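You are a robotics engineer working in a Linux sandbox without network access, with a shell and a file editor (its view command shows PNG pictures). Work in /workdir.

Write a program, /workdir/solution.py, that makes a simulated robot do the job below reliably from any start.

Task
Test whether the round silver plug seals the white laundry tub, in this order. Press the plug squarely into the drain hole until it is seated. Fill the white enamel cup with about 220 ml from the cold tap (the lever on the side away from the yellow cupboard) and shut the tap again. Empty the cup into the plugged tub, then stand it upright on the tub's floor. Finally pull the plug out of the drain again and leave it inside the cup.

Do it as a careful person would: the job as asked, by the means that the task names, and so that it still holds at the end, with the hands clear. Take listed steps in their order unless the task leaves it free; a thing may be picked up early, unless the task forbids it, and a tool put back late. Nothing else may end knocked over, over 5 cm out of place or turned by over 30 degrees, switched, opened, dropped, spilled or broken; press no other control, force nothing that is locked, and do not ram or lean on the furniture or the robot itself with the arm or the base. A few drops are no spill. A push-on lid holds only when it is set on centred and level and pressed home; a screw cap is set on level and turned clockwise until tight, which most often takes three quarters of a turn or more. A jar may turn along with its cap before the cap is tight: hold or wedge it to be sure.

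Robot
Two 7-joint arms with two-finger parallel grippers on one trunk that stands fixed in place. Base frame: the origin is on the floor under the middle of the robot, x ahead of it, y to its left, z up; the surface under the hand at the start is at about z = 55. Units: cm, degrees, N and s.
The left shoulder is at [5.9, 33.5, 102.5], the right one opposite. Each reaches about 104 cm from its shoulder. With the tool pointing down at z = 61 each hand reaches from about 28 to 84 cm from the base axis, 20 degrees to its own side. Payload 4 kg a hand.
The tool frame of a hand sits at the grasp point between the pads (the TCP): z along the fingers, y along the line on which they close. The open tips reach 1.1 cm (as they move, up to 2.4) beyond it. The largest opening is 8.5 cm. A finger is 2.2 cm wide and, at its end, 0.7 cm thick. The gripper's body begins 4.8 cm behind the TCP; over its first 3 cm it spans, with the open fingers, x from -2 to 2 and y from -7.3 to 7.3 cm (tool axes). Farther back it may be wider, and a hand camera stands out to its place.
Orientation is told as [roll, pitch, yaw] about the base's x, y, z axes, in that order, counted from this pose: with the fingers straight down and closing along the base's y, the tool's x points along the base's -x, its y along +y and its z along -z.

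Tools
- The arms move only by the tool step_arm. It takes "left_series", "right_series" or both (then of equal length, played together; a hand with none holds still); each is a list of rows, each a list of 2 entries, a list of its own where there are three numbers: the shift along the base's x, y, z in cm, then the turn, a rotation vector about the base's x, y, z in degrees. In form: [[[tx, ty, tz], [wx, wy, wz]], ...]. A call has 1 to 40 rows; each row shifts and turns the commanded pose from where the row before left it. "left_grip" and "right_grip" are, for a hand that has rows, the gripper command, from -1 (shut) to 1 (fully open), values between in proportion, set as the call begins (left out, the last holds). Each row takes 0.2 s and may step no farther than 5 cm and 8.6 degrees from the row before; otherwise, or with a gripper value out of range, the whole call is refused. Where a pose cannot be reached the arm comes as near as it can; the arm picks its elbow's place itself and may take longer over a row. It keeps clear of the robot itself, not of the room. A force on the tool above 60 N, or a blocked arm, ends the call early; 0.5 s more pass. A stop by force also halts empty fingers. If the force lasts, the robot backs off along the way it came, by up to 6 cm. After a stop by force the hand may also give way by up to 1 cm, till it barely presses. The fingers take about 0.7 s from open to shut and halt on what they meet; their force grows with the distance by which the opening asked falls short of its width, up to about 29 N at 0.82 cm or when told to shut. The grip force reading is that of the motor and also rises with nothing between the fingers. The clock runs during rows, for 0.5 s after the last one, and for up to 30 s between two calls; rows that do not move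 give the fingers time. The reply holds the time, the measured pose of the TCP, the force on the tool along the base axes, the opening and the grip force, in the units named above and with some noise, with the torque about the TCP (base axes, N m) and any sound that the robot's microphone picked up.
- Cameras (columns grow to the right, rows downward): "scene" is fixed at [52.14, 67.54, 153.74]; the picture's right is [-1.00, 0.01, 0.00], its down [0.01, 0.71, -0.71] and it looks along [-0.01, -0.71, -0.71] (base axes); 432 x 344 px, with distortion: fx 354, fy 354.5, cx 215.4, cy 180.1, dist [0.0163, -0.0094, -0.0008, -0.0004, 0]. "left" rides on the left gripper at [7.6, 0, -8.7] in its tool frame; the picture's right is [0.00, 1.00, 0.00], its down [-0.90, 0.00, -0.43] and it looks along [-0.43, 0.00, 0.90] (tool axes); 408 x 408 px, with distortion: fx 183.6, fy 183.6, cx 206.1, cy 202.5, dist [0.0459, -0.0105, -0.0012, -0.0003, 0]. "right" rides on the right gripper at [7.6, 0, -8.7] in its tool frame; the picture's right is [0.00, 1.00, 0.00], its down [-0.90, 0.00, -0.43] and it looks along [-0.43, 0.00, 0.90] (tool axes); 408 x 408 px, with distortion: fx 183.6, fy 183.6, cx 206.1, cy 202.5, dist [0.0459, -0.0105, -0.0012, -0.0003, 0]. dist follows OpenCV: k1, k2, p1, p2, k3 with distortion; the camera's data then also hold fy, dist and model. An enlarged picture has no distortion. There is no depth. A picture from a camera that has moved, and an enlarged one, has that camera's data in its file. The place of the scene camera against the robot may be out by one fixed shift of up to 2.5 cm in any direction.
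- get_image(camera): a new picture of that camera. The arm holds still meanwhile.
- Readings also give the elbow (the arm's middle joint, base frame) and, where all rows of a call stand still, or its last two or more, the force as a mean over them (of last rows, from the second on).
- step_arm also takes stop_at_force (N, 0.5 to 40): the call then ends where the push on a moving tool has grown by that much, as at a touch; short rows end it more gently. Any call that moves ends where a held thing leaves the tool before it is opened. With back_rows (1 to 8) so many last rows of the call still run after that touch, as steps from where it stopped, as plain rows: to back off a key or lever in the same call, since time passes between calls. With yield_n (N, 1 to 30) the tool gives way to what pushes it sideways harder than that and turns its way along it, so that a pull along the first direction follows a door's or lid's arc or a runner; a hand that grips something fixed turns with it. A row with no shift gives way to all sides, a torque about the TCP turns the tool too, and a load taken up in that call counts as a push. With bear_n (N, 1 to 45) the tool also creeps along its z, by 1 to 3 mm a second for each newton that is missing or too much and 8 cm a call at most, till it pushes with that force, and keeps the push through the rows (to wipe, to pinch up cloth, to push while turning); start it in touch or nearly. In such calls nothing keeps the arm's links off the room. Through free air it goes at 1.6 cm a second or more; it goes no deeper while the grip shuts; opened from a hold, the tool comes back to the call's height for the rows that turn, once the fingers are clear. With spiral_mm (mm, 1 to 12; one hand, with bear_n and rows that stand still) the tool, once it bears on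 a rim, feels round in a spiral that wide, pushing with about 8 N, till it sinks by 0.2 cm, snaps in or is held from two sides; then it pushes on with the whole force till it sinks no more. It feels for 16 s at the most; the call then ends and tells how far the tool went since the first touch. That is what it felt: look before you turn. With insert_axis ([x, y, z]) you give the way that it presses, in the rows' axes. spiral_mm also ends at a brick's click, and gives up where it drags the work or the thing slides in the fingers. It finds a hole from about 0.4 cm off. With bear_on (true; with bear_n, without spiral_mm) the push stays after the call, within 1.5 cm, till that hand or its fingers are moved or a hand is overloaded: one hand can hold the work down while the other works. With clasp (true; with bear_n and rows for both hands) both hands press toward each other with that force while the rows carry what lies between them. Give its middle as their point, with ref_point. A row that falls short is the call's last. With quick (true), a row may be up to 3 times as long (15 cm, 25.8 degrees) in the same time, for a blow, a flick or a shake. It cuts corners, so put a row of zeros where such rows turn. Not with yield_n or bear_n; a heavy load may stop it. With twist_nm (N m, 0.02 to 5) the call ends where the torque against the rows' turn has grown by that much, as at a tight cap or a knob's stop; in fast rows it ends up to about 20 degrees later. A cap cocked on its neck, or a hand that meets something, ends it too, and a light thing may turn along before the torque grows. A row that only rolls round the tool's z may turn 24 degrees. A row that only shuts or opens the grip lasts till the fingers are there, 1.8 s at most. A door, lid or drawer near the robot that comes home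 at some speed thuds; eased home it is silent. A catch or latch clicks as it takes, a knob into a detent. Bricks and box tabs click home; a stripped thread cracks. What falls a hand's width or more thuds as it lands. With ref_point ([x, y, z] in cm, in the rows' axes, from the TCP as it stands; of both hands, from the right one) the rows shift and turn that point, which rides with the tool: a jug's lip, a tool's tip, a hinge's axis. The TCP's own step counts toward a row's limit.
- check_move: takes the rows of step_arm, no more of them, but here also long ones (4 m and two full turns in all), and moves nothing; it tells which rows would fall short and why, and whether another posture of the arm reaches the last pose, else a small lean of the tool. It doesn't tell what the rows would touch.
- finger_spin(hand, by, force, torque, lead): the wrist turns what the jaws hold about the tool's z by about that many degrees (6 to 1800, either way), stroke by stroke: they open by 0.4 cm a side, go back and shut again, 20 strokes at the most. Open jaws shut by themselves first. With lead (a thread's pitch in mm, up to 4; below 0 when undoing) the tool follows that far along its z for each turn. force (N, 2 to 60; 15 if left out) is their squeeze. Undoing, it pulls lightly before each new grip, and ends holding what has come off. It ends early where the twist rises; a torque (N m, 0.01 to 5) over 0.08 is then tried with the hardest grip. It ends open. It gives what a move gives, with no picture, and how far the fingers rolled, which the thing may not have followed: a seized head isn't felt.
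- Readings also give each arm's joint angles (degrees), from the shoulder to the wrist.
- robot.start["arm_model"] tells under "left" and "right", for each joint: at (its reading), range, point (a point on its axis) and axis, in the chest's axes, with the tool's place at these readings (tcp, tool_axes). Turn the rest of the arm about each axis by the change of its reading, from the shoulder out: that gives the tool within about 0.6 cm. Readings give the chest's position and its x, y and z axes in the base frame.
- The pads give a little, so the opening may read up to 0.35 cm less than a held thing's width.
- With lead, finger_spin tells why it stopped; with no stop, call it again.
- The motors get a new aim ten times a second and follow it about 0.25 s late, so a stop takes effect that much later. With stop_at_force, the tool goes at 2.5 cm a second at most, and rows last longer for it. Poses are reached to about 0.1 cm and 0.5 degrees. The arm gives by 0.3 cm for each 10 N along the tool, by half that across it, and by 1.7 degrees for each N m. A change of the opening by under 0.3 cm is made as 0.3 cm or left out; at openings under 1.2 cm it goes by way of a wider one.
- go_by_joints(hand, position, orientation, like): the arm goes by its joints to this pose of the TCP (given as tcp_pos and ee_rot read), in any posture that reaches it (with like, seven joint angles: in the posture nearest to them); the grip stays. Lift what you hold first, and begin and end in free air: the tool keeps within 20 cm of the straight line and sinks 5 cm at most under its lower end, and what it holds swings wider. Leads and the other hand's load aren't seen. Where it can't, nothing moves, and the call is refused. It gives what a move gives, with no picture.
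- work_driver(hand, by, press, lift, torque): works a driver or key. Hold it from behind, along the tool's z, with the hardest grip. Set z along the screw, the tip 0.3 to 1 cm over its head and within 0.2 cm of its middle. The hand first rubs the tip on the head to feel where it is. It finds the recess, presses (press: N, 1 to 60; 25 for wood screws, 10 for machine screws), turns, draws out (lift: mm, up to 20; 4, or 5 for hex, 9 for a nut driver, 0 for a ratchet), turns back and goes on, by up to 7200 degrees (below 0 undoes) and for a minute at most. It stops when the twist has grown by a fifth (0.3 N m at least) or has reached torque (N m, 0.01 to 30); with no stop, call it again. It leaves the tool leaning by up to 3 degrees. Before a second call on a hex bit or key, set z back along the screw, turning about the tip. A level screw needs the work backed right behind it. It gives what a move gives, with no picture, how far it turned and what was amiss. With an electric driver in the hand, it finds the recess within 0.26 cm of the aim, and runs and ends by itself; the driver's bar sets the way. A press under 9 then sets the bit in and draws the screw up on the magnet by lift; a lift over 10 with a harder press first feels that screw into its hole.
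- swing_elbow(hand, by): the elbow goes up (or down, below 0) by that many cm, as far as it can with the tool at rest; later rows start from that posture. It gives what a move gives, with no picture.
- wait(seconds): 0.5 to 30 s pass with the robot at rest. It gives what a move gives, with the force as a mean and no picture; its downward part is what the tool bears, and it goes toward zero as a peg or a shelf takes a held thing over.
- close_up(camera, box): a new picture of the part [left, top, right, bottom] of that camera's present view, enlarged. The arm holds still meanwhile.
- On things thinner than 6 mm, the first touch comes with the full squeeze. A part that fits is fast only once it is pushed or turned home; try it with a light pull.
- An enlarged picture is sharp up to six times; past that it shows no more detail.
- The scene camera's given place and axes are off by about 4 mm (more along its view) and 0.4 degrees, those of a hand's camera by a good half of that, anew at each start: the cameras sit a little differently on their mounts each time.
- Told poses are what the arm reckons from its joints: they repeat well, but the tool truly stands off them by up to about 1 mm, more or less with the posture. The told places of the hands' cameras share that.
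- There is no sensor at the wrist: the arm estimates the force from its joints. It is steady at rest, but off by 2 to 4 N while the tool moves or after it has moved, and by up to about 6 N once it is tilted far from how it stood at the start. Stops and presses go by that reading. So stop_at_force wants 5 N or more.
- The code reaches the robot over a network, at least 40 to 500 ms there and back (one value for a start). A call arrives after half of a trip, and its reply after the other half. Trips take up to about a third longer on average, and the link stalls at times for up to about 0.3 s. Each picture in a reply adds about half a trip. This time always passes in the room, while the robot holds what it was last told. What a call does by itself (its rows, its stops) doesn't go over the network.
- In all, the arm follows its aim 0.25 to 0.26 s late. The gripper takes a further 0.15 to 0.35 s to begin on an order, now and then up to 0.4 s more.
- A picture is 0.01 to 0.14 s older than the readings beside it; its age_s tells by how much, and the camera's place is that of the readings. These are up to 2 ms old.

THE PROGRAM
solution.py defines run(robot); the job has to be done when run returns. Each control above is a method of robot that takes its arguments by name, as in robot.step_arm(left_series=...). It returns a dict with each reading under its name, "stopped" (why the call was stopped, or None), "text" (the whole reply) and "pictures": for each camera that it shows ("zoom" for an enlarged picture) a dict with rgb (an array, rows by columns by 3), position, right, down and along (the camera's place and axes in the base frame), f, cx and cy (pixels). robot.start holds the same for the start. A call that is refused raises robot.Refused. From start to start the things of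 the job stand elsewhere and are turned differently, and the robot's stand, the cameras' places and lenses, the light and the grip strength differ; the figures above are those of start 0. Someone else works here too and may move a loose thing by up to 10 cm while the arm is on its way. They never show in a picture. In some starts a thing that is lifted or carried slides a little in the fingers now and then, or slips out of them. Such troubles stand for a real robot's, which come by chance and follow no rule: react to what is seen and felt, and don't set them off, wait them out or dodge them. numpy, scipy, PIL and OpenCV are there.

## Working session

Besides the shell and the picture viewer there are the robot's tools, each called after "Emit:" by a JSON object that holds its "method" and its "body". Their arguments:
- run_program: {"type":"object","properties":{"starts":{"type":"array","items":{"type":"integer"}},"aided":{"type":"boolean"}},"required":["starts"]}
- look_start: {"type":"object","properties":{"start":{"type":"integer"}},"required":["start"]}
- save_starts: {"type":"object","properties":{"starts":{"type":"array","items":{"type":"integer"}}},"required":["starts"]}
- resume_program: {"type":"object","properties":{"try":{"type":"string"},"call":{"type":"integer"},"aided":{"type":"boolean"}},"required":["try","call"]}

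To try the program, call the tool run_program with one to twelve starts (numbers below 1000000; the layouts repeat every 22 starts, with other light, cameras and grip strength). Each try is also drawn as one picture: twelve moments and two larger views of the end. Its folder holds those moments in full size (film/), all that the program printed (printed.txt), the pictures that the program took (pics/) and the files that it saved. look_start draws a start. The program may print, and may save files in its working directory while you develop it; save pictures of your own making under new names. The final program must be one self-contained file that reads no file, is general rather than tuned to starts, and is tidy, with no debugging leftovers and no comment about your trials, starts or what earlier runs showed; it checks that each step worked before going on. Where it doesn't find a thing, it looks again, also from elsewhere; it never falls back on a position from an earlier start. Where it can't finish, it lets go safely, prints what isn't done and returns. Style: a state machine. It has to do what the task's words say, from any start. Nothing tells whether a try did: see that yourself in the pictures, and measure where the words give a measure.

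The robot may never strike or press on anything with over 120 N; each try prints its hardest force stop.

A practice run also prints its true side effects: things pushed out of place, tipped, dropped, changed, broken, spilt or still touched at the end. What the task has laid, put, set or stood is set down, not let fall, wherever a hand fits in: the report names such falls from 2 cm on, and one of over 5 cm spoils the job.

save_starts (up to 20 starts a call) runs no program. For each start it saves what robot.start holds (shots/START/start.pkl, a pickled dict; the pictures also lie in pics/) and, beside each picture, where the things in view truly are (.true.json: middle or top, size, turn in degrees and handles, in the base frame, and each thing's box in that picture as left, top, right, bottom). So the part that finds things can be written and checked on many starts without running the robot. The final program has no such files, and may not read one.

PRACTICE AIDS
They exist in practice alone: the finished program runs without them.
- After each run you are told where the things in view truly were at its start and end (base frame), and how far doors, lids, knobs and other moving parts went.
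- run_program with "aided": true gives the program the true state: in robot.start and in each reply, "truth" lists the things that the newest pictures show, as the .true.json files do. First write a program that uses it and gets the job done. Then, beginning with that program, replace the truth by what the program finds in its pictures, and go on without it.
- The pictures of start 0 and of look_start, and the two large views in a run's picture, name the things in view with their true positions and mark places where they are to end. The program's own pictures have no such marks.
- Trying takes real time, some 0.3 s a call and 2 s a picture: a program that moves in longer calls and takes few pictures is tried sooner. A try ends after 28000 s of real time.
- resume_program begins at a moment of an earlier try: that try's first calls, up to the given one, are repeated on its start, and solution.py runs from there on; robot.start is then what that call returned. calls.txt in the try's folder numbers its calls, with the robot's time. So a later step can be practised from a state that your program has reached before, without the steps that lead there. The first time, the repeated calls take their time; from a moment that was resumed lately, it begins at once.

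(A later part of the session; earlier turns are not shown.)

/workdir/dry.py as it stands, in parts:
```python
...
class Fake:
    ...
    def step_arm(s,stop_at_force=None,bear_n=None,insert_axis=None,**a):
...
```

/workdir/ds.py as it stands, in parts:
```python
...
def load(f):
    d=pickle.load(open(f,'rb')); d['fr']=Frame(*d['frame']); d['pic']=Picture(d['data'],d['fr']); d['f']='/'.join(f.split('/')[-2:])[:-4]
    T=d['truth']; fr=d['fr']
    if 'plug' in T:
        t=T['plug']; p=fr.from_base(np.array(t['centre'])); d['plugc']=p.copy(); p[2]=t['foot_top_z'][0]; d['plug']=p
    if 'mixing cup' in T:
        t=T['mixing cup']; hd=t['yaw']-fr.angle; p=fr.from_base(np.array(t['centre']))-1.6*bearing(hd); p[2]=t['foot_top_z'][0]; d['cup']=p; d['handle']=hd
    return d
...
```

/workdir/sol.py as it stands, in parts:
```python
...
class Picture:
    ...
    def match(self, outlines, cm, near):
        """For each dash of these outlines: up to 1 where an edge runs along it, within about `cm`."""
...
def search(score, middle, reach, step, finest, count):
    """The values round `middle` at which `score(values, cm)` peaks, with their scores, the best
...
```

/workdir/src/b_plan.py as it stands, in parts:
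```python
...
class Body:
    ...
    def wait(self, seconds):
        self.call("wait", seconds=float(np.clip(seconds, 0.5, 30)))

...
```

Emit:
{"method": "run_program", "body": {"starts": [3,19,20,21,22,24,26,27,29,30,31,32], "aided": true}}

```text
start 3: the program ran to its end; ended at 491 s after 190 calls; force stops 0; side effects: none; picture: runs/022_start3/film.png
truly, at the start (base frame, cm): plug middle [80.2, 12.9, 87.3], turned -152.0 degrees; laundry tub plug hole top [56.3, -5.0, 55.0], turned -90.0 degrees; mixing cup middle [68.0, -5.5, 59.0], turned -77.0 degrees; laundry tub middle [59.5, -5.0, 43.0], turned -90.0 degrees; laundry tub inside top [53.3, -5.0, 55.0], turned -90.0 degrees; tap spout middle [75.7, -5.0, 113.0], turned to 0.0 degrees (shut 0.0, open 60.0)
truly, at the end (base frame, cm): plug middle [49.8, -18.3, 56.7], turned -64.0 degrees; laundry tub plug hole top [56.3, -5.0, 55.0], turned -90.0 degrees; mixing cup middle [49.5, -19.8, 59.0], turned -100.0 degrees; laundry tub middle [59.5, -5.0, 43.0], turned -90.0 degrees; laundry tub inside top [53.3, -5.0, 55.0], turned -90.0 degrees
truly, parts that move: tap spout turns from 0 (shut) to 60 (open) degrees: 0 at the start, 0 to 0 on the way, -0 at the end; cold tap turns from 0 (shut) to 85 (open) degrees: -0 at the start, -0 to 8.4 on the way, 0 at the end; hot tap turns from 0 (shut) to 85 (open) degrees: 0 at the start, 0 to 0 on the way, 0 at the end
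Setback in place_plug: the fingers missed the plug.
The cup holds about 227 ml.
Done: the plug lies in the cup, which stands upright in the tub.

start 19: the program ran to its end; ended at 434 s after 182 calls; force stops 0; side effects: none; picture: runs/022_start19/film.png
truly, at the start (base frame, cm): plug middle [72.7, 23.1, 87.3], turned -40.0 degrees; laundry tub plug hole top [64.6, -6.2, 55.0], turned -45.0 degrees; mixing cup middle [65.2, -22.6, 59.0], turned -22.0 degrees; laundry tub middle [66.8, -3.9, 43.0], turned -45.0 degrees; laundry tub inside top [62.4, -8.3, 55.0], turned -45.0 degrees; tap spout middle [78.3, 7.6, 113.0], turned to 0.0 degrees (shut 0.0, open 60.0)
truly, at the end (base frame, cm): plug middle [63.0, -18.9, 56.7], turned -44.0 degrees; laundry tub plug hole top [64.6, -6.2, 55.0], turned -45.0 degrees; mixing cup middle [64.5, -19.5, 59.0], turned -27.0 degrees; laundry tub middle [66.8, -3.9, 43.0], turned -45.0 degrees; laundry tub inside top [62.4, -8.3, 55.0], turned -45.0 degrees
truly, parts that move: tap spout turns from 0 (shut) to 60 (open) degrees: 0 at the start, 0 to 0 on the way, 0 at the end; hot tap turns from 0 (shut) to 85 (open) degrees: 0 at the start, 0 to 0 on the way, 0 at the end; cold tap turns from 0 (shut) to 85 (open) degrees: -0 at the start, -0 to 9.6 on the way, -0 at the end
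The cup holds about 222 ml.
Done: the plug lies in the cup, which stands upright in the tub.

start 20: the program ran to its end; ended at 408 s after 178 calls; force stops 0; side effects: none; picture: runs/022_start20/film.png
truly, at the start (base frame, cm): plug middle [84.9, 2.3, 87.3], turned -66.0 degrees; laundry tub plug hole top [56.3, -5.0, 55.0], turned -90.0 degrees; mixing cup middle [52.4, -16.2, 59.0], turned 146.0 degrees; laundry tub middle [59.5, -5.0, 43.0], turned -90.0 degrees; laundry tub inside top [53.3, -5.0, 55.0], turned -90.0 degrees; tap spout middle [75.7, -5.0, 113.0], turned to 0.0 degrees (shut 0.0, open 60.0)
truly, at the end (base frame, cm): plug middle [63.9, -19.9, 56.7], turned -3.0 degrees; laundry tub plug hole top [56.3, -5.0, 55.0], turned -90.0 degrees; mixing cup middle [65.4, -19.9, 59.0], turned -2.0 degrees; laundry tub middle [59.5, -5.0, 43.0], turned -90.0 degrees; laundry tub inside top [53.3, -5.0, 55.0], turned -90.0 degrees
truly, parts that move: tap spout turns from 0 (shut) to 60 (open) degrees: 0 at the start, 0 to 0 on the way, 0 at the end; hot tap turns from 0 (shut) to 85 (open) degrees: 0 at the start, 0 to 0 on the way, 0 at the end; cold tap turns from 0 (shut) to 85 (open) degrees: -0 at the start, -0 to 8.5 on the way, 0.1 at the end
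The cup holds about 220 ml.
Done: the plug lies in the cup, which stands upright in the tub.

start 21: the program ran to its end; ended at 495 s after 208 calls; force stops 0; side effects: none; picture: runs/022_start21/film.png
truly, at the start (base frame, cm): plug middle [37.6, 65.5, 87.3], turned -99.0 degrees; laundry tub plug hole top [55.0, 41.3, 55.0], turned 0.0 degrees; mixing cup middle [46.9, 38.6, 59.0], turned -76.0 degrees; laundry tub middle [55.0, 44.4, 43.0], turned 0.0 degrees; laundry tub inside top [55.0, 38.3, 55.0], turned 0.0 degrees; tap spout middle [55.0, 60.7, 113.0], turned to 0.0 degrees (shut 0.0, open 60.0); hot tap middle [48.7, 68.5, 93.1], turned to 0.0 degrees (shut 0.0, open 85.0)
truly, at the end (base frame, cm): plug middle [38.9, 48.1, 56.7], turned -98.0 degrees; laundry tub plug hole top [55.0, 41.3, 55.0], turned 0.0 degrees; mixing cup middle [37.8, 47.0, 59.0], turned -136.0 degrees; laundry tub middle [55.0, 44.4, 43.0], turned 0.0 degrees; laundry tub inside top [55.0, 38.3, 55.0], turned 0.0 degrees; tap spout middle [55.0, 60.7, 113.0], turned to -0.0 degrees (shut 0.0, open 60.0)
truly, parts that move: tap spout turns from 0 (shut) to 60 (open) degrees: 0 at the start, 0 to 0 on the way, -0 at the end; hot tap turns from 0 (shut) to 85 (open) degrees: 0 at the start, 0 to 0 on the way, 0 at the end; cold tap turns from 0 (shut) to 85 (open) degrees: -0 at the start, -0 to 8.4 on the way, 0 at the end
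The cup holds about 222 ml.
Setback in stow_plug: the left hand did not get through: stopped in row 6 (left hand): the held thing left the tool; the commanded pose is now the measured one.
Setback in stow_plug: the cup is not where it was.
Done: the plug lies in the cup, which stands upright in the tub.

start 22: the program ran to its end; ended at 466 s after 172 calls; force stops 0; side effects: none; picture: runs/022_start22/film.png
truly, at the start (base frame, cm): plug middle [77.6, 10.1, 87.3], turned -138.0 degrees; laundry tub plug hole top [51.3, 0.0, 55.0], turned -90.0 degrees; mixing cup middle [58.4, -10.9, 59.0], turned -158.0 degrees; laundry tub middle [54.4, 0.0, 43.0], turned -90.0 degrees; laundry tub inside top [48.3, 0.0, 55.0], turned -90.0 degrees; tap spout middle [70.7, 0.0, 113.0], turned to 0.0 degrees (shut 0.0, open 60.0); hot tap middle [78.5, 6.4, 93.1], turned to 0.0 degrees (shut 0.0, open 85.0)
truly, at the end (base frame, cm): plug middle [47.2, 11.0, 56.7], turned -132.0 degrees; laundry tub plug hole top [51.3, 0.0, 55.0], turned -90.0 degrees; mixing cup middle [48.3, 9.9, 59.0], turned -46.0 degrees; laundry tub middle [54.4, 0.0, 43.0], turned -90.0 degrees; laundry tub inside top [48.3, 0.0, 55.0], turned -90.0 degrees
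truly, parts that move: tap spout turns from 0 (shut) to 60 (open) degrees: 0 at the start, 0 to 0 on the way, 0 at the end; hot tap turns from 0 (shut) to 85 (open) degrees: 0 at the start, 0 to 0 on the way, 0 at the end; cold tap turns from 0 (shut) to 85 (open) degrees: -0 at the start, -0 to 7.3 on the way, 0 at the end
The cup holds about 222 ml.
Done: the plug lies in the cup, which stands upright in the tub.

start 24: the program ran to its end; ended at 444 s after 197 calls; force stops 0; side effects: none; picture: runs/022_start24/film.png
truly, at the start (base frame, cm): plug middle [70.1, 35.1, 87.3], turned -165.0 degrees; laundry tub plug hole top [64.6, 0.9, 55.0], turned -45.0 degrees; mixing cup middle [63.5, 9.5, 59.0], turned 30.0 degrees; laundry tub middle [66.8, 3.1, 43.0], turned -45.0 degrees; laundry tub inside top [62.4, -1.2, 55.0], turned -45.0 degrees; tap spout middle [78.3, 14.6, 113.0], turned to 0.0 degrees (shut 0.0, open 60.0); hot tap middle [79.3, 24.7, 93.1], turned to 0.0 degrees (shut 0.0, open 85.0)
truly, at the end (base frame, cm): plug middle [63.4, 12.6, 56.7], turned -172.0 degrees; laundry tub plug hole top [64.6, 0.9, 55.0], turned -45.0 degrees; mixing cup middle [64.7, 13.3, 59.0], turned 29.0 degrees; laundry tub middle [66.8, 3.1, 43.0], turned -45.0 degrees; laundry tub inside top [62.4, -1.2, 55.0], turned -45.0 degrees
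truly, parts that move: tap spout turns from 0 (shut) to 60 (open) degrees: 0 at the start, 0 to 0 on the way, 0 at the end; hot tap turns from 0 (shut) to 85 (open) degrees: 0 at the start, 0 to 0 on the way, 0 at the end; cold tap turns from 0 (shut) to 85 (open) degrees: -0 at the start, -0 to 9.4 on the way, 0.1 at the end
The cup holds about 213 ml.
Done: the plug lies in the cup, which stands upright in the tub.

start 26: the program ran to its end; ended at 386 s after 162 calls; force stops 0; side effects: none; picture: runs/022_start26/film.png
truly, at the start (base frame, cm): plug middle [70.7, 23.3, 87.3], turned 75.0 degrees; laundry tub plug hole top [64.6, -6.2, 55.0], turned -45.0 degrees; mixing cup middle [74.1, -14.2, 59.0], turned -84.0 degrees; laundry tub middle [66.8, -3.9, 43.0], turned -45.0 degrees; laundry tub inside top [62.4, -8.3, 55.0], turned -45.0 degrees
truly, at the end (base frame, cm): plug middle [55.3, 1.0, 56.7], turned 52.0 degrees; laundry tub plug hole top [64.6, -6.2, 55.0], turned -45.0 degrees; mixing cup middle [56.2, 2.2, 59.0], turned 46.0 degrees; laundry tub middle [66.8, -3.9, 43.0], turned -45.0 degrees; laundry tub inside top [62.4, -8.3, 55.0], turned -45.0 degrees
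truly, parts that move: tap spout turns from 0 (shut) to 60 (open) degrees: 0 at the start, 0 to 0 on the way, 0 at the end; cold tap turns from 0 (shut) to 85 (open) degrees: -0 at the start, -0 to 8.3 on the way, 0.1 at the end; hot tap turns from 0 (shut) to 85 (open) degrees: 0 at the start, 0 to 0 on the way, 0 at the end
The cup holds about 217 ml.
Done: the plug lies in the cup, which stands upright in the tub.

start 27: the program ran to its end; ended at 506 s after 188 calls; force stops 0; side effects: none; picture: runs/022_start27/film.png
truly, at the start (base frame, cm): plug middle [80.4, 16.3, 87.3], turned 75.0 degrees; laundry tub plug hole top [51.3, 0.0, 55.0], turned -90.0 degrees; mixing cup middle [33.3, -17.9, 59.0], turned 81.0 degrees; laundry tub middle [54.4, 0.0, 43.0], turned -90.0 degrees; laundry tub inside top [48.3, 0.0, 55.0], turned -90.0 degrees; tap spout middle [70.7, 0.0, 113.0], turned to 0.0 degrees (shut 0.0, open 60.0)
truly, at the end (base frame, cm): plug middle [46.9, 14.3, 56.7], turned 84.0 degrees; laundry tub plug hole top [51.3, 0.0, 55.0], turned -90.0 degrees; mixing cup middle [45.9, 15.4, 59.0], turned 130.0 degrees; laundry tub middle [54.4, 0.0, 43.0], turned -90.0 degrees; laundry tub inside top [48.3, 0.0, 55.0], turned -90.0 degrees
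truly, parts that move: tap spout turns from 0 (shut) to 60 (open) degrees: 0 at the start, 0 to 0 on the way, 0 at the end; cold tap turns from 0 (shut) to 85 (open) degrees: -0 at the start, -0 to 8.4 on the way, 0 at the end; hot tap turns from 0 (shut) to 85 (open) degrees: 0 at the start, 0 to 0 on the way, 0 at the end
The cup holds about 225 ml.
Done: the plug lies in the cup, which stands upright in the tub.

start 29: the program ran to its end; ended at 513 s after 198 calls; force stops 0; side effects: none; picture: runs/022_start29/film.png
truly, at the start (base frame, cm): plug middle [80.5, 26.3, 87.3], turned 21.0 degrees; laundry tub plug hole top [68.1, -2.6, 55.0], turned -45.0 degrees; mixing cup middle [71.1, -23.9, 59.0], turned -162.0 degrees; laundry tub middle [70.3, -0.4, 43.0], turned -45.0 degrees; laundry tub inside top [66.0, -4.7, 55.0], turned -45.0 degrees
truly, at the end (base frame, cm): plug middle [66.2, -17.9, 56.7], turned 7.0 degrees; laundry tub plug hole top [68.1, -2.6, 55.0], turned -45.0 degrees; mixing cup middle [64.9, -18.7, 59.0], turned -144.0 degrees; laundry tub middle [70.3, -0.4, 43.0], turned -45.0 degrees; laundry tub inside top [66.0, -4.7, 55.0], turned -45.0 degrees
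truly, parts that move: tap spout turns from 0 (shut) to 60 (open) degrees: 0 at the start, 0 to 0 on the way, 0 at the end; cold tap turns from 0 (shut) to 85 (open) degrees: -0 at the start, -0 to 8.6 on the way, 0.1 at the end; hot tap turns from 0 (shut) to 85 (open) degrees: 0 at the start, 0 to 0 on the way, 0 at the end
The cup holds about 222 ml.
Done: the plug lies in the cup, which stands upright in the tub.

start 30: the program ran to its end; ended at 395 s after 168 calls; force stops 0; side effects: none; picture: runs/022_start30/film.png
truly, at the start (base frame, cm): plug middle [73.5, 22.8, 87.3], turned -33.0 degrees; laundry tub plug hole top [64.6, -6.2, 55.0], turned -45.0 degrees; mixing cup middle [64.6, -16.8, 59.0], turned 39.0 degrees; laundry tub middle [66.8, -3.9, 43.0], turned -45.0 degrees; laundry tub inside top [62.4, -8.3, 55.0], turned -45.0 degrees
truly, at the end (base frame, cm): plug middle [51.6, -3.4, 56.7], turned -39.0 degrees; laundry tub plug hole top [64.6, -6.2, 55.0], turned -45.0 degrees; mixing cup middle [50.4, -2.5, 59.0], turned 154.0 degrees; laundry tub middle [66.8, -3.9, 43.0], turned -45.0 degrees; laundry tub inside top [62.4, -8.3, 55.0], turned -45.0 degrees
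truly, parts that move: tap spout turns from 0 (shut) to 60 (open) degrees: 0 at the start, 0 to 0 on the way, 0 at the end; hot tap turns from 0 (shut) to 85 (open) degrees: 0 at the start, 0 to 0 on the way, 0 at the end; cold tap turns from 0 (shut) to 85 (open) degrees: -0 at the start, -0 to 8.4 on the way, 0.1 at the end
The cup holds about 217 ml.
Done: the plug lies in the cup, which stands upright in the tub.

start 31: the program ran to its end; ended at 534 s after 213 calls; force stops 0; side effects: none; picture: runs/022_start31/film.png
truly, at the start (base frame, cm): plug middle [72.4, 20.1, 87.3], turned 125.0 degrees; laundry tub plug hole top [64.6, -6.2, 55.0], turned -45.0 degrees; mixing cup middle [73.3, -5.0, 59.0], turned -93.0 degrees; laundry tub middle [66.8, -3.9, 43.0], turned -45.0 degrees; laundry tub inside top [62.4, -8.3, 55.0], turned -45.0 degrees
truly, at the end (base frame, cm): plug middle [55.0, -17.4, 56.7], turned 105.0 degrees; laundry tub plug hole top [64.6, -6.2, 55.0], turned -45.0 degrees; mixing cup middle [54.5, -19.0, 59.0], turned -108.0 degrees; laundry tub middle [66.8, -3.9, 43.0], turned -45.0 degrees; laundry tub inside top [62.4, -8.3, 55.0], turned -45.0 degrees
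truly, parts that move: tap spout turns from 0 (shut) to 60 (open) degrees: 0 at the start, 0 to 0 on the way, 0 at the end; hot tap turns from 0 (shut) to 85 (open) degrees: 0 at the start, 0 to 0 on the way, 0 at the end; cold tap turns from 0 (shut) to 85 (open) degrees: -0 at the start, -0 to 7.4 on the way, 0 at the end
The cup holds about 225 ml.
Done: the plug lies in the cup, which stands upright in the tub.

start 32: the program ran to its end; ended at 453 s after 175 calls; force stops 0; side effects: none; picture: runs/022_start32/film.png
truly, at the start (base frame, cm): plug middle [78.0, 21.0, 87.3], turned -47.0 degrees; laundry tub plug hole top [71.6, -6.2, 55.0], turned -45.0 degrees; mixing cup middle [66.3, -28.2, 59.0], turned 74.0 degrees; laundry tub middle [73.9, -3.9, 43.0], turned -45.0 degrees; laundry tub inside top [69.5, -8.3, 55.0], turned -45.0 degrees
truly, at the end (base frame, cm): plug middle [67.4, -21.0, 56.7], turned -32.0 degrees; laundry tub plug hole top [71.6, -6.2, 55.0], turned -45.0 degrees; mixing cup middle [66.8, -19.6, 59.0], turned 114.0 degrees; laundry tub middle [73.9, -3.9, 43.0], turned -45.0 degrees; laundry tub inside top [69.5, -8.3, 55.0], turned -45.0 degrees
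truly, parts that move: tap spout turns from 0 (shut) to 60 (open) degrees: 0 at the start, 0 to 0 on the way, 0 at the end; hot tap turns from 0 (shut) to 85 (open) degrees: 0 at the start, 0 to 0 on the way, 0 at the end; cold tap turns from 0 (shut) to 85 (open) degrees: -0 at the start, -0 to 8.3 on the way, 0 at the end
The cup holds about 220 ml.
Done: the plug lies in the cup, which stands upright in the tub.
```

```bash
cd /workdir && cat > rep.py <<'EOF'
import sys,re,glob,numpy as np
def vec(s): return np.array([float(x) for x in re.findall(r'-?\d+\.?\d*(?:e-?\d+)?',s)])
for f in sorted(glob.glob('runs/%s_start*/log.txt'%sys.argv[1])):
    L=open(f).read().split('\n'); drain=np.zeros(2); out=[]; st=None; peak=[]; cupw=[]; q={}
    for i,l in enumerate(L):
        if 'frame err' in l: drain=vec(l[l.index('['):l.index(']')])
        m=re.match(r'STATE (\w+)',l)
        if m:
            if st=='press_plug' and "'plug'" in l:
                p=vec(re.search(r"'plug', array\((\[.*?\])",l).group(1)); out.append('%.2f'%np.linalg.norm(p[:2]-drain))
            st=m.group(1)
        m=re.match(r'   #\d+ t\d+ [lr] \[(.*?)\] F \[(.*?)\] w ([\d.]+)',l)
        if m:
            F=vec(m.group(2))
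            if st=='press_plug' and F[2]>30: peak.append('%.0f/%.0f'%(F[2],np.hypot(*F[:2])))
            if st in('place_cup','empty_cup') and 0.1<float(m.group(3))<1.3: cupw.append((st[0],float(m.group(3))))
        m=re.match(r'  spot (\w+) #\d+ \[.*?\] q ([\d.]+) (OK|no)',l)
        if m: q.setdefault((m.group(1),m.group(3)),[]).append(float(m.group(2)))
    print(f.split('/')[1],'off',out,'press',peak,'cupw',[(k,min(w for a,w in cupw if a==k),max(w for a,w in cupw if a==k)) for k in 'pe' if any(a==k for a,_ in cupw)],
      'moves',sum('engage move_plug' in l for l in L),sum('engage move_cup' in l for l in L),'q',{k[0]+k[1]:(min(v) if k[1]=='OK' else max(v)) for k,v in q.items()})
EOF
python3 rep.py 022; sed -n '/STATE stow_plug/,$p' runs/022_start21/log.txt | cut -c1-190
```

```text
022_start19 off ['0.41'] press ['31/1', '34/1'] cupw [('p', 0.81, 0.84), ('e', 0.87, 0.99)] moves 1 1 q {'drainOK': 0.51, 'cupOK': 0.42, 'plugOK': 0.28, 'openno': 0.23}
022_start20 off ['0.22'] press ['34/5', '35/3'] cupw [('p', 0.73, 0.76), ('e', 0.81, 1.05)] moves 2 1 q {'drainOK': 0.64, 'cupOK': 0.41, 'plugOK': 0.33, 'openno': 0.22}
022_start21 off ['0.22'] press ['36/3'] cupw [('p', 0.83, 0.92), ('e', 0.92, 1.0)] moves 1 2 q {'drainOK': 0.66, 'cupOK': 0.51, 'plugOK': 0.5, 'openno': 0.27, 'cupno': 0.09}
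022_start22 off ['0.42'] press ['31/4', '32/1', '36/1'] cupw [('p', 0.76, 0.8), ('e', 0.88, 1.0)] moves 1 1 q {'drainOK': 0.64, 'cupOK': 0.53, 'plugOK': 0.49, 'openno': 0.34}
022_start24 off ['0.14'] press ['31/4', '30/2', '34/2'] cupw [('p', 0.8, 0.92), ('e', 0.92, 1.0)] moves 1 2 q {'drainOK': 0.67, 'cupOK': 0.55, 'plugOK': 0.49, 'openno': 0.26}
022_start26 off ['0.61'] press ['34/5', '34/2', '38/3'] cupw [('p', 0.76, 0.76), ('e', 0.79, 1.01)] moves 1 1 q {'drainOK': 0.6, 'cupOK': 0.44, 'plugOK': 0.34, 'openno': 0.33}
022_start27 off ['0.10', '0.10'] press ['31/3', '32/1', '36/1'] cupw [('p', 0.83, 0.96), ('e', 0.91, 1.04)] moves 2 1 q {'drainOK': 0.6, 'cupOK': 0.48, 'plugOK': 0.36, 'openno': 0.35}
022_start29 off ['0.14', '0.14'] press ['32/2'] cupw [('p', 0.76, 0.84), ('e', 0.88, 0.99)] moves 2 1 q {'drainOK': 0.54, 'cupOK': 0.52, 'plugOK': 0.42, 'openno': 0.29, 'plugno': 0.23}
022_start3 off ['0.22'] press ['35/6'] cupw [('p', 0.78, 0.78), ('e', 0.93, 1.04)] moves 3 1 q {'drainOK': 0.72, 'cupOK': 0.5, 'plugOK': 0.36, 'openno': 0.32}
022_start30 off ['0.23'] press ['33/5', '33/1', '36/0'] cupw [('p', 0.72, 0.76), ('e', 0.94, 1.04)] moves 1 1 q {'drainOK': 0.55, 'cupOK': 0.55, 'plugOK': 0.32, 'openno': 0.27}
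022_start31 off ['0.10', '0.10'] press ['31/3', '32/3', '36/2'] cupw [('p', 0.81, 0.87), ('e', 0.87, 0.99)] moves 2 2 q {'drainOK': 0.4, 'cupOK': 0.37, 'plugOK': 0.36, 'openno': 0.28}
022_start32 off ['0.22'] press ['32/2', '34/2', '37/4'] cupw [('p', 0.84, 0.97), ('e', 0.92, 0.99)] moves 1 1 q {'drainOK': 0.66, 'cupOK': 0.55, 'plugOK': 0.54, 'openno': 0.26}
STATE stow_plug t371 #155 ('plug', array([ 0.03,  0.08, 55.  ]), 0) ('cup', array([ 7.18,  8.9 , 55.  ]), 0)
   #156 t375 l [-13.86   0.44  92.3 ] F [-0.6  1.5  2.4] w 3.84   
  engage stow_plug left #158 cpu 1.0 key [  -0.11    0.24   59.1  -147.67    0.09    0.  ] q [ 27.  73.  68.  98. -75.  67. -58.]
  spot plug #159 [-0.08  0.07 55.  ] q 0.57 OK err [-0.11 -0.01  0.  ] tilt 0 
  spot open #159 [ 0.18  0.55 55.  ] q 0.22 no err [-0.05  0.57  0.  ] tilt 0 
   #160 t386 l [-0.1  -0.06 59.1 ] F [ 0.1 -0.5  3. ] w 3.84 {'stop_at_force': 10}  
   #161 t388 l [-0.1  -0.05 59.13] F [-0.  -0.3  3.2] w 2.01   
   #162 t390 l [-0.01  0.16 64.19] F [ 0.   0.  -0.3] w 0.0  stopped in row 6 (left hand): the held thing left the tool; the commanded pose is now the  
SETBACK stow_plug the left hand did not get through: stopped in row 6 (left hand): the held thing left the tool; the commanded pose is now the measured one #162
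STATE recover t390 #162 ('plug', array([ 0.13,  0.08, 55.  ]), 0) ('cup', array([ 7.21, 15.9 , 55.  ]), 0)
   #163 t392 l [-0.01  0.16 64.19] F [-0.1 -0.1 -0.2] w 3.88   
   #164 t396 l [-0.02  0.19 73.21] F [-0.1  0.9  1.5] w 3.88 {'stop_at_force': 15}  
STATE stow_plug t396 #164 ('plug', array([ 0.13,  0.08, 55.  ]), 0) ('cup', array([ 7.21, 15.9 , 55.  ]), 0)
   #165 t398 l [-0.01  0.19 73.22] F [-0.1  0.9  1.4] w 1.48   
  engage take_view left #167 cpu 0.4 key [ -4.37   5.98  93.5  -93.44   9.14  80.05] q [ 47.  41.  87. 110. -52.  68. -40.]
  SEEK plug #168 [-0.04  0.21 55.  ] q 0.36 OK err [-0.17  0.13  0.  ] tilt 0 
  spot plug #169 [-0.02  0.13 55.  ] q 0.68 OK err [-0.15  0.05  0.  ] tilt 0 
  spot open #169 [ 0.16  0.71 55.  ] q 0.21 no err [-0.06  0.73  0.  ] tilt 0 
   #170 t405 l [-4.37  5.95 93.52] F [0.3 1.4 2.1] w 3.81   
  engage stow_plug left #172 cpu 1.0 key [  -0.02    0.13   59.1  -129.1     0.09    0.  ] q [ 26.  71.  64.  98. -73.  63. -77.]
  spot plug #173 [ 0.05 -0.01 55.  ] q 0.58 OK err [-0.08 -0.09  0.  ] tilt 0 
  spot open #173 [-0.83 -0.35 55.  ] q 0.21 no err [-1.06 -0.33  0.  ] tilt 0 
   #174 t414 l [-0.    0.01 59.1 ] F [-0.5  1.   3.1] w 3.81 {'stop_at_force': 10}  
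   #175 t416 l [-0.    0.01 59.12] F [-0.4  0.9  3.2] w 2.07   
   #176 t418 l [ 0.01 -0.03 68.61] F [-0.1  0.8 -0.3] w 2.07   
   #177 t421 l [ 7.05  8.9  68.59] F [-0.7  0.3  1.7] w 2.07   
  held plug #178 [ 7.06  8.94 64.33] slid [-0.03  0.03 -0.14] err [-0.11 -0.11 -0.07] true tilt 0
  spot cup #178 [ 6.05  6.55 55.  ] q 0.09 no err [-1.16 -9.35  0.  ] tilt 0 
SETBACK stow_plug the cup is not where it was #178
STATE recover t421 #178 ('plug', array([ 7.17,  9.05, 64.4 ]), 0) ('cup', array([ 7.21, 15.9 , 55.  ]), 0)
   #179 t425 l [-0.03  0.05 68.52] F [0.8 1.5 1.4] w 2.07   
   #180 t432 l [ 0.04  0.02 59.11] F [-0.7  0.6  3.7] w 2.07 {'stop_at_force': 6} stopped in row 35 (left hand): the force on the tool changed by as much as was asked; the  
   #181 t434 l [ 0.04  0.02 59.12] F [-0.9  0.5  3.3] w 3.84   
   #182 t438 l [ 0.05  0.01 68.11] F [0.2 0.6 0.2] w 3.84 {'stop_at_force': 15}  
STATE stow_plug t438 #182 ('plug', array([ 0.13,  0.08, 55.  ]), 0) ('cup', array([ 7.21, 15.9 , 55.  ]), 0)
   #183 t440 l [ 0.04  0.01 68.12] F [0.2 0.6 0.3] w 1.45   
  engage take_view left #185 cpu 0.4 key [ -8.93  -4.66  93.69  51.09  10.49 -96.08] q [ 30.  51.  58.  67. -32.  88. -36.]
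  SEEK cup #186 [ 7.09 16.11 55.  ] q 0.43 OK err [-0.12  0.21  0.  ] tilt 0 
  spot cup #187 [ 7.09 16.2  55.  ] q 0.92 OK err [-0.11  0.3   0.  ] tilt 0 
  handle 135 margin 0.51 err 1
  engage take_view left #189 cpu 0.4 key [-14.13  -2.86  94.15   7.55  15.31 115.76] q [  48.   52.   71.   76.  -34.   81. -144.]
  SEEK plug #190 [ 0.13 -0.07 55.  ] q 0.30 OK err [-0.   -0.15  0.  ] tilt 0 
  spot plug #191 [ 0.08 -0.08 55.  ] q 0.55 OK err [-0.05 -0.16  0.  ] tilt 0 
  spot open #191 [-0.42  0.14 55.  ] q 0.22 no err [-0.65  0.17  0.  ] tilt 0 
   #192 t456 l [-14.12  -2.81  94.12] F [-0.7  2.1  2.6] w 3.84   
  engage stow_plug left #194 cpu 1.1 key [  0.04  -0.09  59.1   18.68   1.17 180.  ] q [ 13.  58.  36.  97. -45.  41. -64.]
  spot plug #195 [ 0.04  0.15 55.  ] q 0.63 OK err [-0.09  0.07  0.  ] tilt 0 
  spot open #195 [ 0.43 -0.36 55.  ] q 0.22 no err [ 0.2  -0.34  0.  ] tilt 0 
   #196 t468 l [-0.07  0.08 59.17] F [0.1 1.4 2.7] w 3.84 {'stop_at_force': 10}  
   #197 t470 l [-0.08  0.08 59.16] F [0.2 1.5 3. ] w 2.07   
   #198 t472 l [ 0.02  0.23 68.65] F [-0.1  0.8  1. ] w 2.07   
   #199 t476 l [ 7.08 16.08 68.61] F [-0.4  0.5  1.5] w 2.07   
  held plug #200 [ 7.26 16.16 64.35] slid [ 0.04  0.02 -0.1 ] err [-0.04  0.01 -0.05] true tilt 0
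  spot cup #200 [ 7.03 16.01 55.  ] q 0.51 OK err [-0.17  0.11  0.  ] tilt 0 
   #201 t477 l [ 6.79 16.05 68.51] F [1.5 1.  1. ] w 2.07   
   #202 t484 l [ 6.83 16.1  60.91] F [ 0.6 -0.1  3.4] w 2.07 {'stop_at_force': 6} stopped in row 29 (left hand): the force on the tool changed by as much as was asked; the  
   #203 t485 l [ 6.86 16.02 60.95] F [1.3 0.4 3.6] w 3.04   
   #204 t489 l [ 6.83 16.04 72.86] F [-0.6  1.5  1.6] w 3.04   
  spot cup #205 [ 6.91 16.11 55.  ] q 0.81 OK err [-0.2   0.11  0.  ] tilt 0 
  spot plug #205 [ 6.94 16.12 55.35] q 0.50 OK err [-0.16  0.07 -0.05] tilt 0 
STATE stow_plug t489 #205 ('plug', array([ 7.09, 16.05, 55.4 ]), 0) ('cup', array([ 7.11, 16.  , 55.  ]), 0)
STATE clear_hands t489 #205 ('plug', array([ 7.09, 16.05, 55.4 ]), 0) ('cup', array([ 7.11, 16.  , 55.  ]), 0)
```

View /workdir/runs/022_start21/film.png

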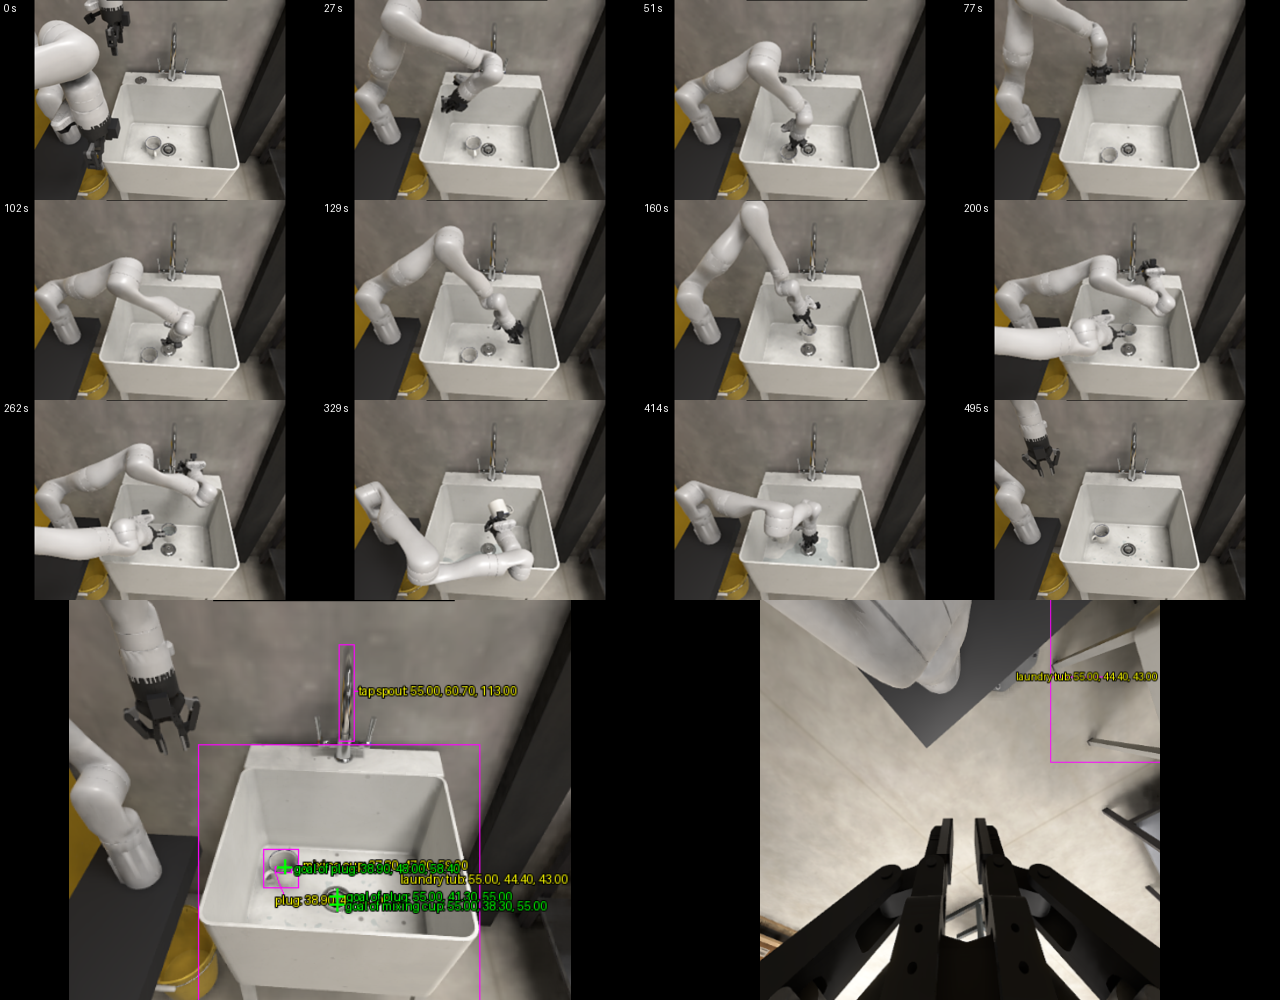

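```bash
cd /workdir && sed -n '/STATE stow_plug/,+9p' runs/022_start26/log.txt | head -12 | cut -c1-160; grep -n "close_up\|step_arm" runs/022_start26/calls.txt | tail -22 | tr '\n' ';'; sed -n '/STATE press_plug/,/STATE place_cup/p' runs/022_start26/log.txt | cut -c1-150; grep "frame err" runs/022_start26/log.txt; python3 - <<'EOF'
import pickle,glob
d=pickle.load(open(sorted(glob.glob('/workdir/runs/022_start26/*_spotplug.pkl'))[-2],'rb'))
for k,v in d['truth'].items(): print(k,v)
EOF
```

```text
STATE stow_plug t344 #144 ('plug', array([-0.21, -0.33, 55.  ]), 0) ('cup', array([-1.33, 12.1 , 55.  ]), 0)
   #145 t348 r [-16.04  -0.17  92.44] F [ 0.5 -0.2  1.4] w 3.83   
  engage stow_plug right #147 cpu 1.9 key [ -0.58  -0.35  59.1  -31.33   1.39 180.  ] q [ 37.  67.  29.  64. -33.  55.   9.]
  spot plug #148 [-0.12  0.   55.  ] q 0.49 OK err [0.09 0.33 0.  ] tilt 0 
  spot open #148 [ 0.37  0.56 55.  ] q 0.31 no err [0.15 0.46 0.  ] tilt 0 
   #149 t358 r [-0.23  0.06 59.09] F [-1.  -0.6  2. ] w 3.83 {'stop_at_force': 10}  
   #150 t359 r [-0.21  0.06 59.14] F [-0.8 -0.9  2.4] w 2.0   
   #151 t362 r [-0.13  0.05 68.61] F [0.7 0.6 0.7] w 2.0   
   #152 t365 r [-1.04 12.71 68.63] F [-0.4 -0.7  1.3] w 2.0   
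  held plug #153 [-0.78 12.96 64.49] slid [0.17 0.31 0.  ] err [ 0.01  0.34 -0.01] true tilt 0
STATE stow_plug t377 #158 ('plug', array([-1.22, 11.77, 55.4 ]), 0) ('cup', array([-1.33, 11.95, 55.  ]), 0)
STATE clear_hands t377 #158 ('plug', array([-1.22, 11.77, 55.4 ]), 0) ('cup', array([-1.33, 11.95, 55.  ]), 0)
131:131 321.0 s step_arm;132:132 322.0 s step_arm;133:133 327.1 s step_arm;134:134 328.7 s step_arm;135:135 329.4 s step_arm;136:136 332.0 s step_arm;137:137 332.1 s close_up;138:138 334.3 s step_arm;141:141 339.0 s close_up;144:144 344.5 s close_up;145:145 348.5 s step_arm;148:148 352.5 s close_up;149:149 357.7 s step_arm;150:150 359.3 s step_arm;151:151 361.7 s step_arm;152:152 364.6 s step_arm;153:153 364.7 s close_up;154:154 365.9 s step_arm;155:155 372.1 s step_arm;156:156 373.5 s step_arm;157:157 376.6 s step_arm;158:158 376.7 s close_up;STATE press_plug t80 #38 ('plug', array([-0.21, -0.33, 55.  ]), 0) ('cup', array([  2.25, -11.04,  55.  ]), 0)
   #43 t91 r [-53.39   7.73 112.63] F [ 0.8 -0.6  1.4] w 0.0   
  engage press_plug right #47 cpu 0.8 key [ -0.1   -0.18  60.09 -74.     0.     0.  ] q [ 21.  67.  -6.  58.   7.  55. 123.]
  spot plug #48 [-0.49 -0.44 55.  ] q 0.52 OK err [-0.28 -0.11  0.  ] tilt 0 
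  spot open #48 [ 0.05  0.1  55.  ] q 0.33 no err [-0.17  0.01  0.  ] tilt 0 
  spot drain #48 [-0.24 -0.01 55.  ] q 0.68 OK err [-0.46 -0.1   0.  ] tilt 0 
   #49 t104 r [-0.4  -0.43 61.35] F [-0.4  0.6  0.8] w 0.0 {'stop_at_force': 10}  
   #50 t106 r [-0.34 -0.45 60.09] F [-0.4  0.6  1.5] w 0.0 {'stop_at_force': 6} stopped in row 8 (right hand): the force on the tool changed by as muc
   #51 t107 r [-0.33 -0.45 60.08] F [-4.8  2.  11.5] w 0.0   
   #52 t108 r [-0.35 -0.45 60.08] F [-4.2  1.5 18.5] w 0.0   
   #53 t110 r [-0.36 -0.45 60.08] F [-3.2  1.3 25.4] w 0.0   
   #54 t111 r [-0.38 -0.45 60.08] F [-4.5  2.1 33.8] w 0.0   
   #55 t112 r [-0.4  -0.45 60.08] F [-1.3  0.9 34. ] w 0.0   
   #56 t112 r [-0.4  -0.45 60.08] F [-3.   1.4 37.6] w 0.0   
   #57 t116 r [-0.38 -0.41 60.09] F [-0.2  0.8  3.1] w 0.0   
   #58 t117 r [-0.41 -0.4  62.03] F [ 0.4 -0.6  1.4] w 0.0   
   #59 t119 r [-0.07 -0.19 70.  ] F [-1.3 -0.9 -0.4] w 0.0   
  spot plug #60 [-0.48 -0.43 55.  ] q 0.52 OK err [-0.28 -0.1   0.  ] tilt 0 
  spot open #60 [ 0.04  0.11 55.  ] q 0.32 no err [-0.18  0.01  0.  ] tilt 0 
  spot drain #60 [-0.22 -0.01 55.  ] q 0.66 OK err [-0.44 -0.11  0.  ] tilt 0 
STATE place_cup t119 #60 ('plug', array([-0.21, -0.33, 55.  ]), 0) ('cup', array([  2.25, -11.04,  55.  ]), 0)
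  frame err [0.41 0.14] -0.15
  frame err [0.22 0.1 ] 0.22
plug {'name': 'plug', 'centre': [64.6, -6.8, 56.3], 'size': [6.8, 6.8, 2.7], 'yaw': 49.0, 'tilt': 0, 'foot_top_z': [55.0, 57.7], 'handles': [[64.6, -6.8, 57.2]], 'n': 148}
laundry tub plug hole {'name': 'laundry tub plug hole', 'top': [64.6, -6.2, 55.0], 'size': [2.4, 2.4], 'yaw': -45.0, 'n': 148}
mixing cup {'name': 'mixing cup', 'centre': [56.1, 2.3, 59.0], 'size': [11.8, 8.6, 8.0], 'yaw': 46.0, 'tilt': 0, 'foot_top_z': [55.0, 63.0], 'handles': [[60.0, 6.4, 60.1]], 'n': 148}
laundry tub {'name': 'laundry tub', 'centre': [66.8, -3.9, 43.0], 'size': [56.0, 61.3, 86.0], 'yaw': -45.0, 'tilt': 0, 'foot_top_z': [0.0, 86.0], 'n': 148}
laundry tub inside {'name': 'laundry tub inside', 'top': [62.4, -8.3, 55.0], 'size': [50.4, 43.4], 'yaw': -45.0, 'n': 148}
tap spout {'name': 'tap spout', 'centre': [78.3, 7.6, 113.0], 'handles': [[70.4, -0.4, 109.3]], 'moves': 'turns', 'axis': [0.0, 0.0, 1.0], 'pivot': [83.8, 13.1, 95.0], 'now': 0.0, 'shut_open': [0.0, 60.0], 'n': 146}
cold tap {'name': 'cold tap', 'centre': [88.3, 8.6, 93.1], 'handles': [[88.9, 8.0, 97.5]], 'moves': 'turns', 'axis': [0.71, -0.71, 0.0], 'pivot': [86.7, 10.2, 91.0], 'now': 0.1, 'shut_open': [0.0, 85.0], 'n': 148}
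hot tap {'name': 'hot tap', 'centre': [79.3, 17.6, 93.1], 'handles': [[78.7, 18.2, 97.5]], 'moves': 'turns', 'axis': [0.71, -0.71, 0.0], 'pivot': [80.9, 16.0, 91.0], 'now': 0.0, 'shut_open': [0.0, 85.0], 'n': 148}
```

```bash
cd /workdir && cat > solution.py <<'EOF'
import numpy as np, cv2
def run(robot):
    ims=[]
    for k in range(9):
        robot.wait(seconds=12)
        r=robot.get_image(camera='right'); T={t['name']:t for t in r.get('truth',[])}
        p=T.get('plug',{}).get('centre'); print(k,p,r['right_wrist_force'])
        im=np.ascontiguousarray(r['pictures']['right']['rgb'][:,:,::-1]); cv2.putText(im,str(p),(5,20),0,0.6,(0,255,0),1); ims.append(im)
        robot.step_arm(right_series=[[[0,-0.1,0],[0,0,0]]]*2)
    cv2.imwrite('slide.png',np.vstack([np.hstack(ims[i:i+3]) for i in (0,3,6)]))
EOF
```

```text
(no output)
```

Emit:
{"method": "resume_program", "body": {"try": "022_start26", "call": 150, "aided": true}}

```text
start 26: the program crashed; ended at 372 s after 2 calls; force stops 0; side effects: sink drain plug is still touched; picture: runs/023_start26/film.png
truly, at the start (base frame, cm): plug middle [70.7, 23.3, 87.3], turned 75.0 degrees; laundry tub plug hole top [64.6, -6.2, 55.0], turned -45.0 degrees; mixing cup middle [74.1, -14.2, 59.0], turned -84.0 degrees; laundry tub middle [66.8, -3.9, 43.0], turned -45.0 degrees; laundry tub inside top [62.4, -8.3, 55.0], turned -45.0 degrees
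truly, at the end (base frame, cm): plug middle [64.5, -6.5, 56.3], turned 49.0 degrees; laundry tub plug hole top [64.6, -6.2, 55.0], turned -45.0 degrees; mixing cup middle [56.1, 2.3, 59.0], turned 46.0 degrees; laundry tub middle [66.8, -3.9, 43.0], turned -45.0 degrees; laundry tub inside top [62.4, -8.3, 55.0], turned -45.0 degrees; cold tap middle [88.3, 8.6, 93.1], turned to 0.1 degrees (shut 0.0, open 85.0); hot tap middle [79.3, 17.6, 93.1], turned to 0.0 degrees (shut 0.0, open 85.0)
truly, parts that move: tap spout turns from 0 (shut) to 60 (open) degrees: 0 at the start, 0 to 0 on the way, 0 at the end; cold tap turns from 0 (shut) to 85 (open) degrees: -0 at the start, -0 to 8.3 on the way, 0.1 at the end; hot tap turns from 0 (shut) to 85 (open) degrees: 0 at the start, 0 to 0 on the way, 0 at the end
Traceback (most recent call last):
  File "solution.py", line 7, in run
    p=T.get('plug',{}).get('centre'); print(k,p,r['right_wrist_force'])
                                                ~^^^^^^^^^^^^^^^^^^^^^
KeyError: 'right_wrist_force'
```

```bash
cd /workdir && ls && cat solution.py && wc -l src/* sol.py
```

```text
__pycache__
aided.py
build.py
d1.txt
d2.txt
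dev.py
dry.py
ds.py
e1.py
e10.py
e11.py
e12.py
e2.py
e3.py
e4.py
e5.py
e6.py
e7.py
e8.py
e9.py
ed.py
grid.py
kin.py
lib0.py
m1.py
m2.py
m3.py
m4.py
mont.py
ortho.py
pics
pl.py
rep.py
runs
shots
sol.py
solution.py
src
src_v1
src_v2
start0
t1.py
t10.py
t2.py
t3.py
t4.py
t5.py
t6.py
t7.py
t8.py
t9.py
tab.py
tr.py
v
vk.py
vp.py
import numpy as np, cv2
def run(robot):
    ims=[]
    for k in range(9):
        robot.wait(seconds=12)
        r=robot.get_image(camera='right'); T={t['name']:t for t in r.get('truth',[])}
        p=T.get('plug',{}).get('centre'); print(k,p,r['right_wrist_force'])
        im=np.ascontiguousarray(r['pictures']['right']['rgb'][:,:,::-1]); cv2.putText(im,str(p),(5,20),0,0.6,(0,255,0),1); ims.append(im)
        robot.step_arm(right_series=[[[0,-0.1,0],[0,0,0]]]*2)
    cv2.imwrite('slide.png',np.vstack([np.hstack(ims[i:i+3]) for i in (0,3,6)]))
   294 src/a_head.py
   310 src/b_plan.py
   172 src/c_moves.py
   202 src/d_see.py
   518 src/e_job.py
  1496 sol.py
  2992 total
```

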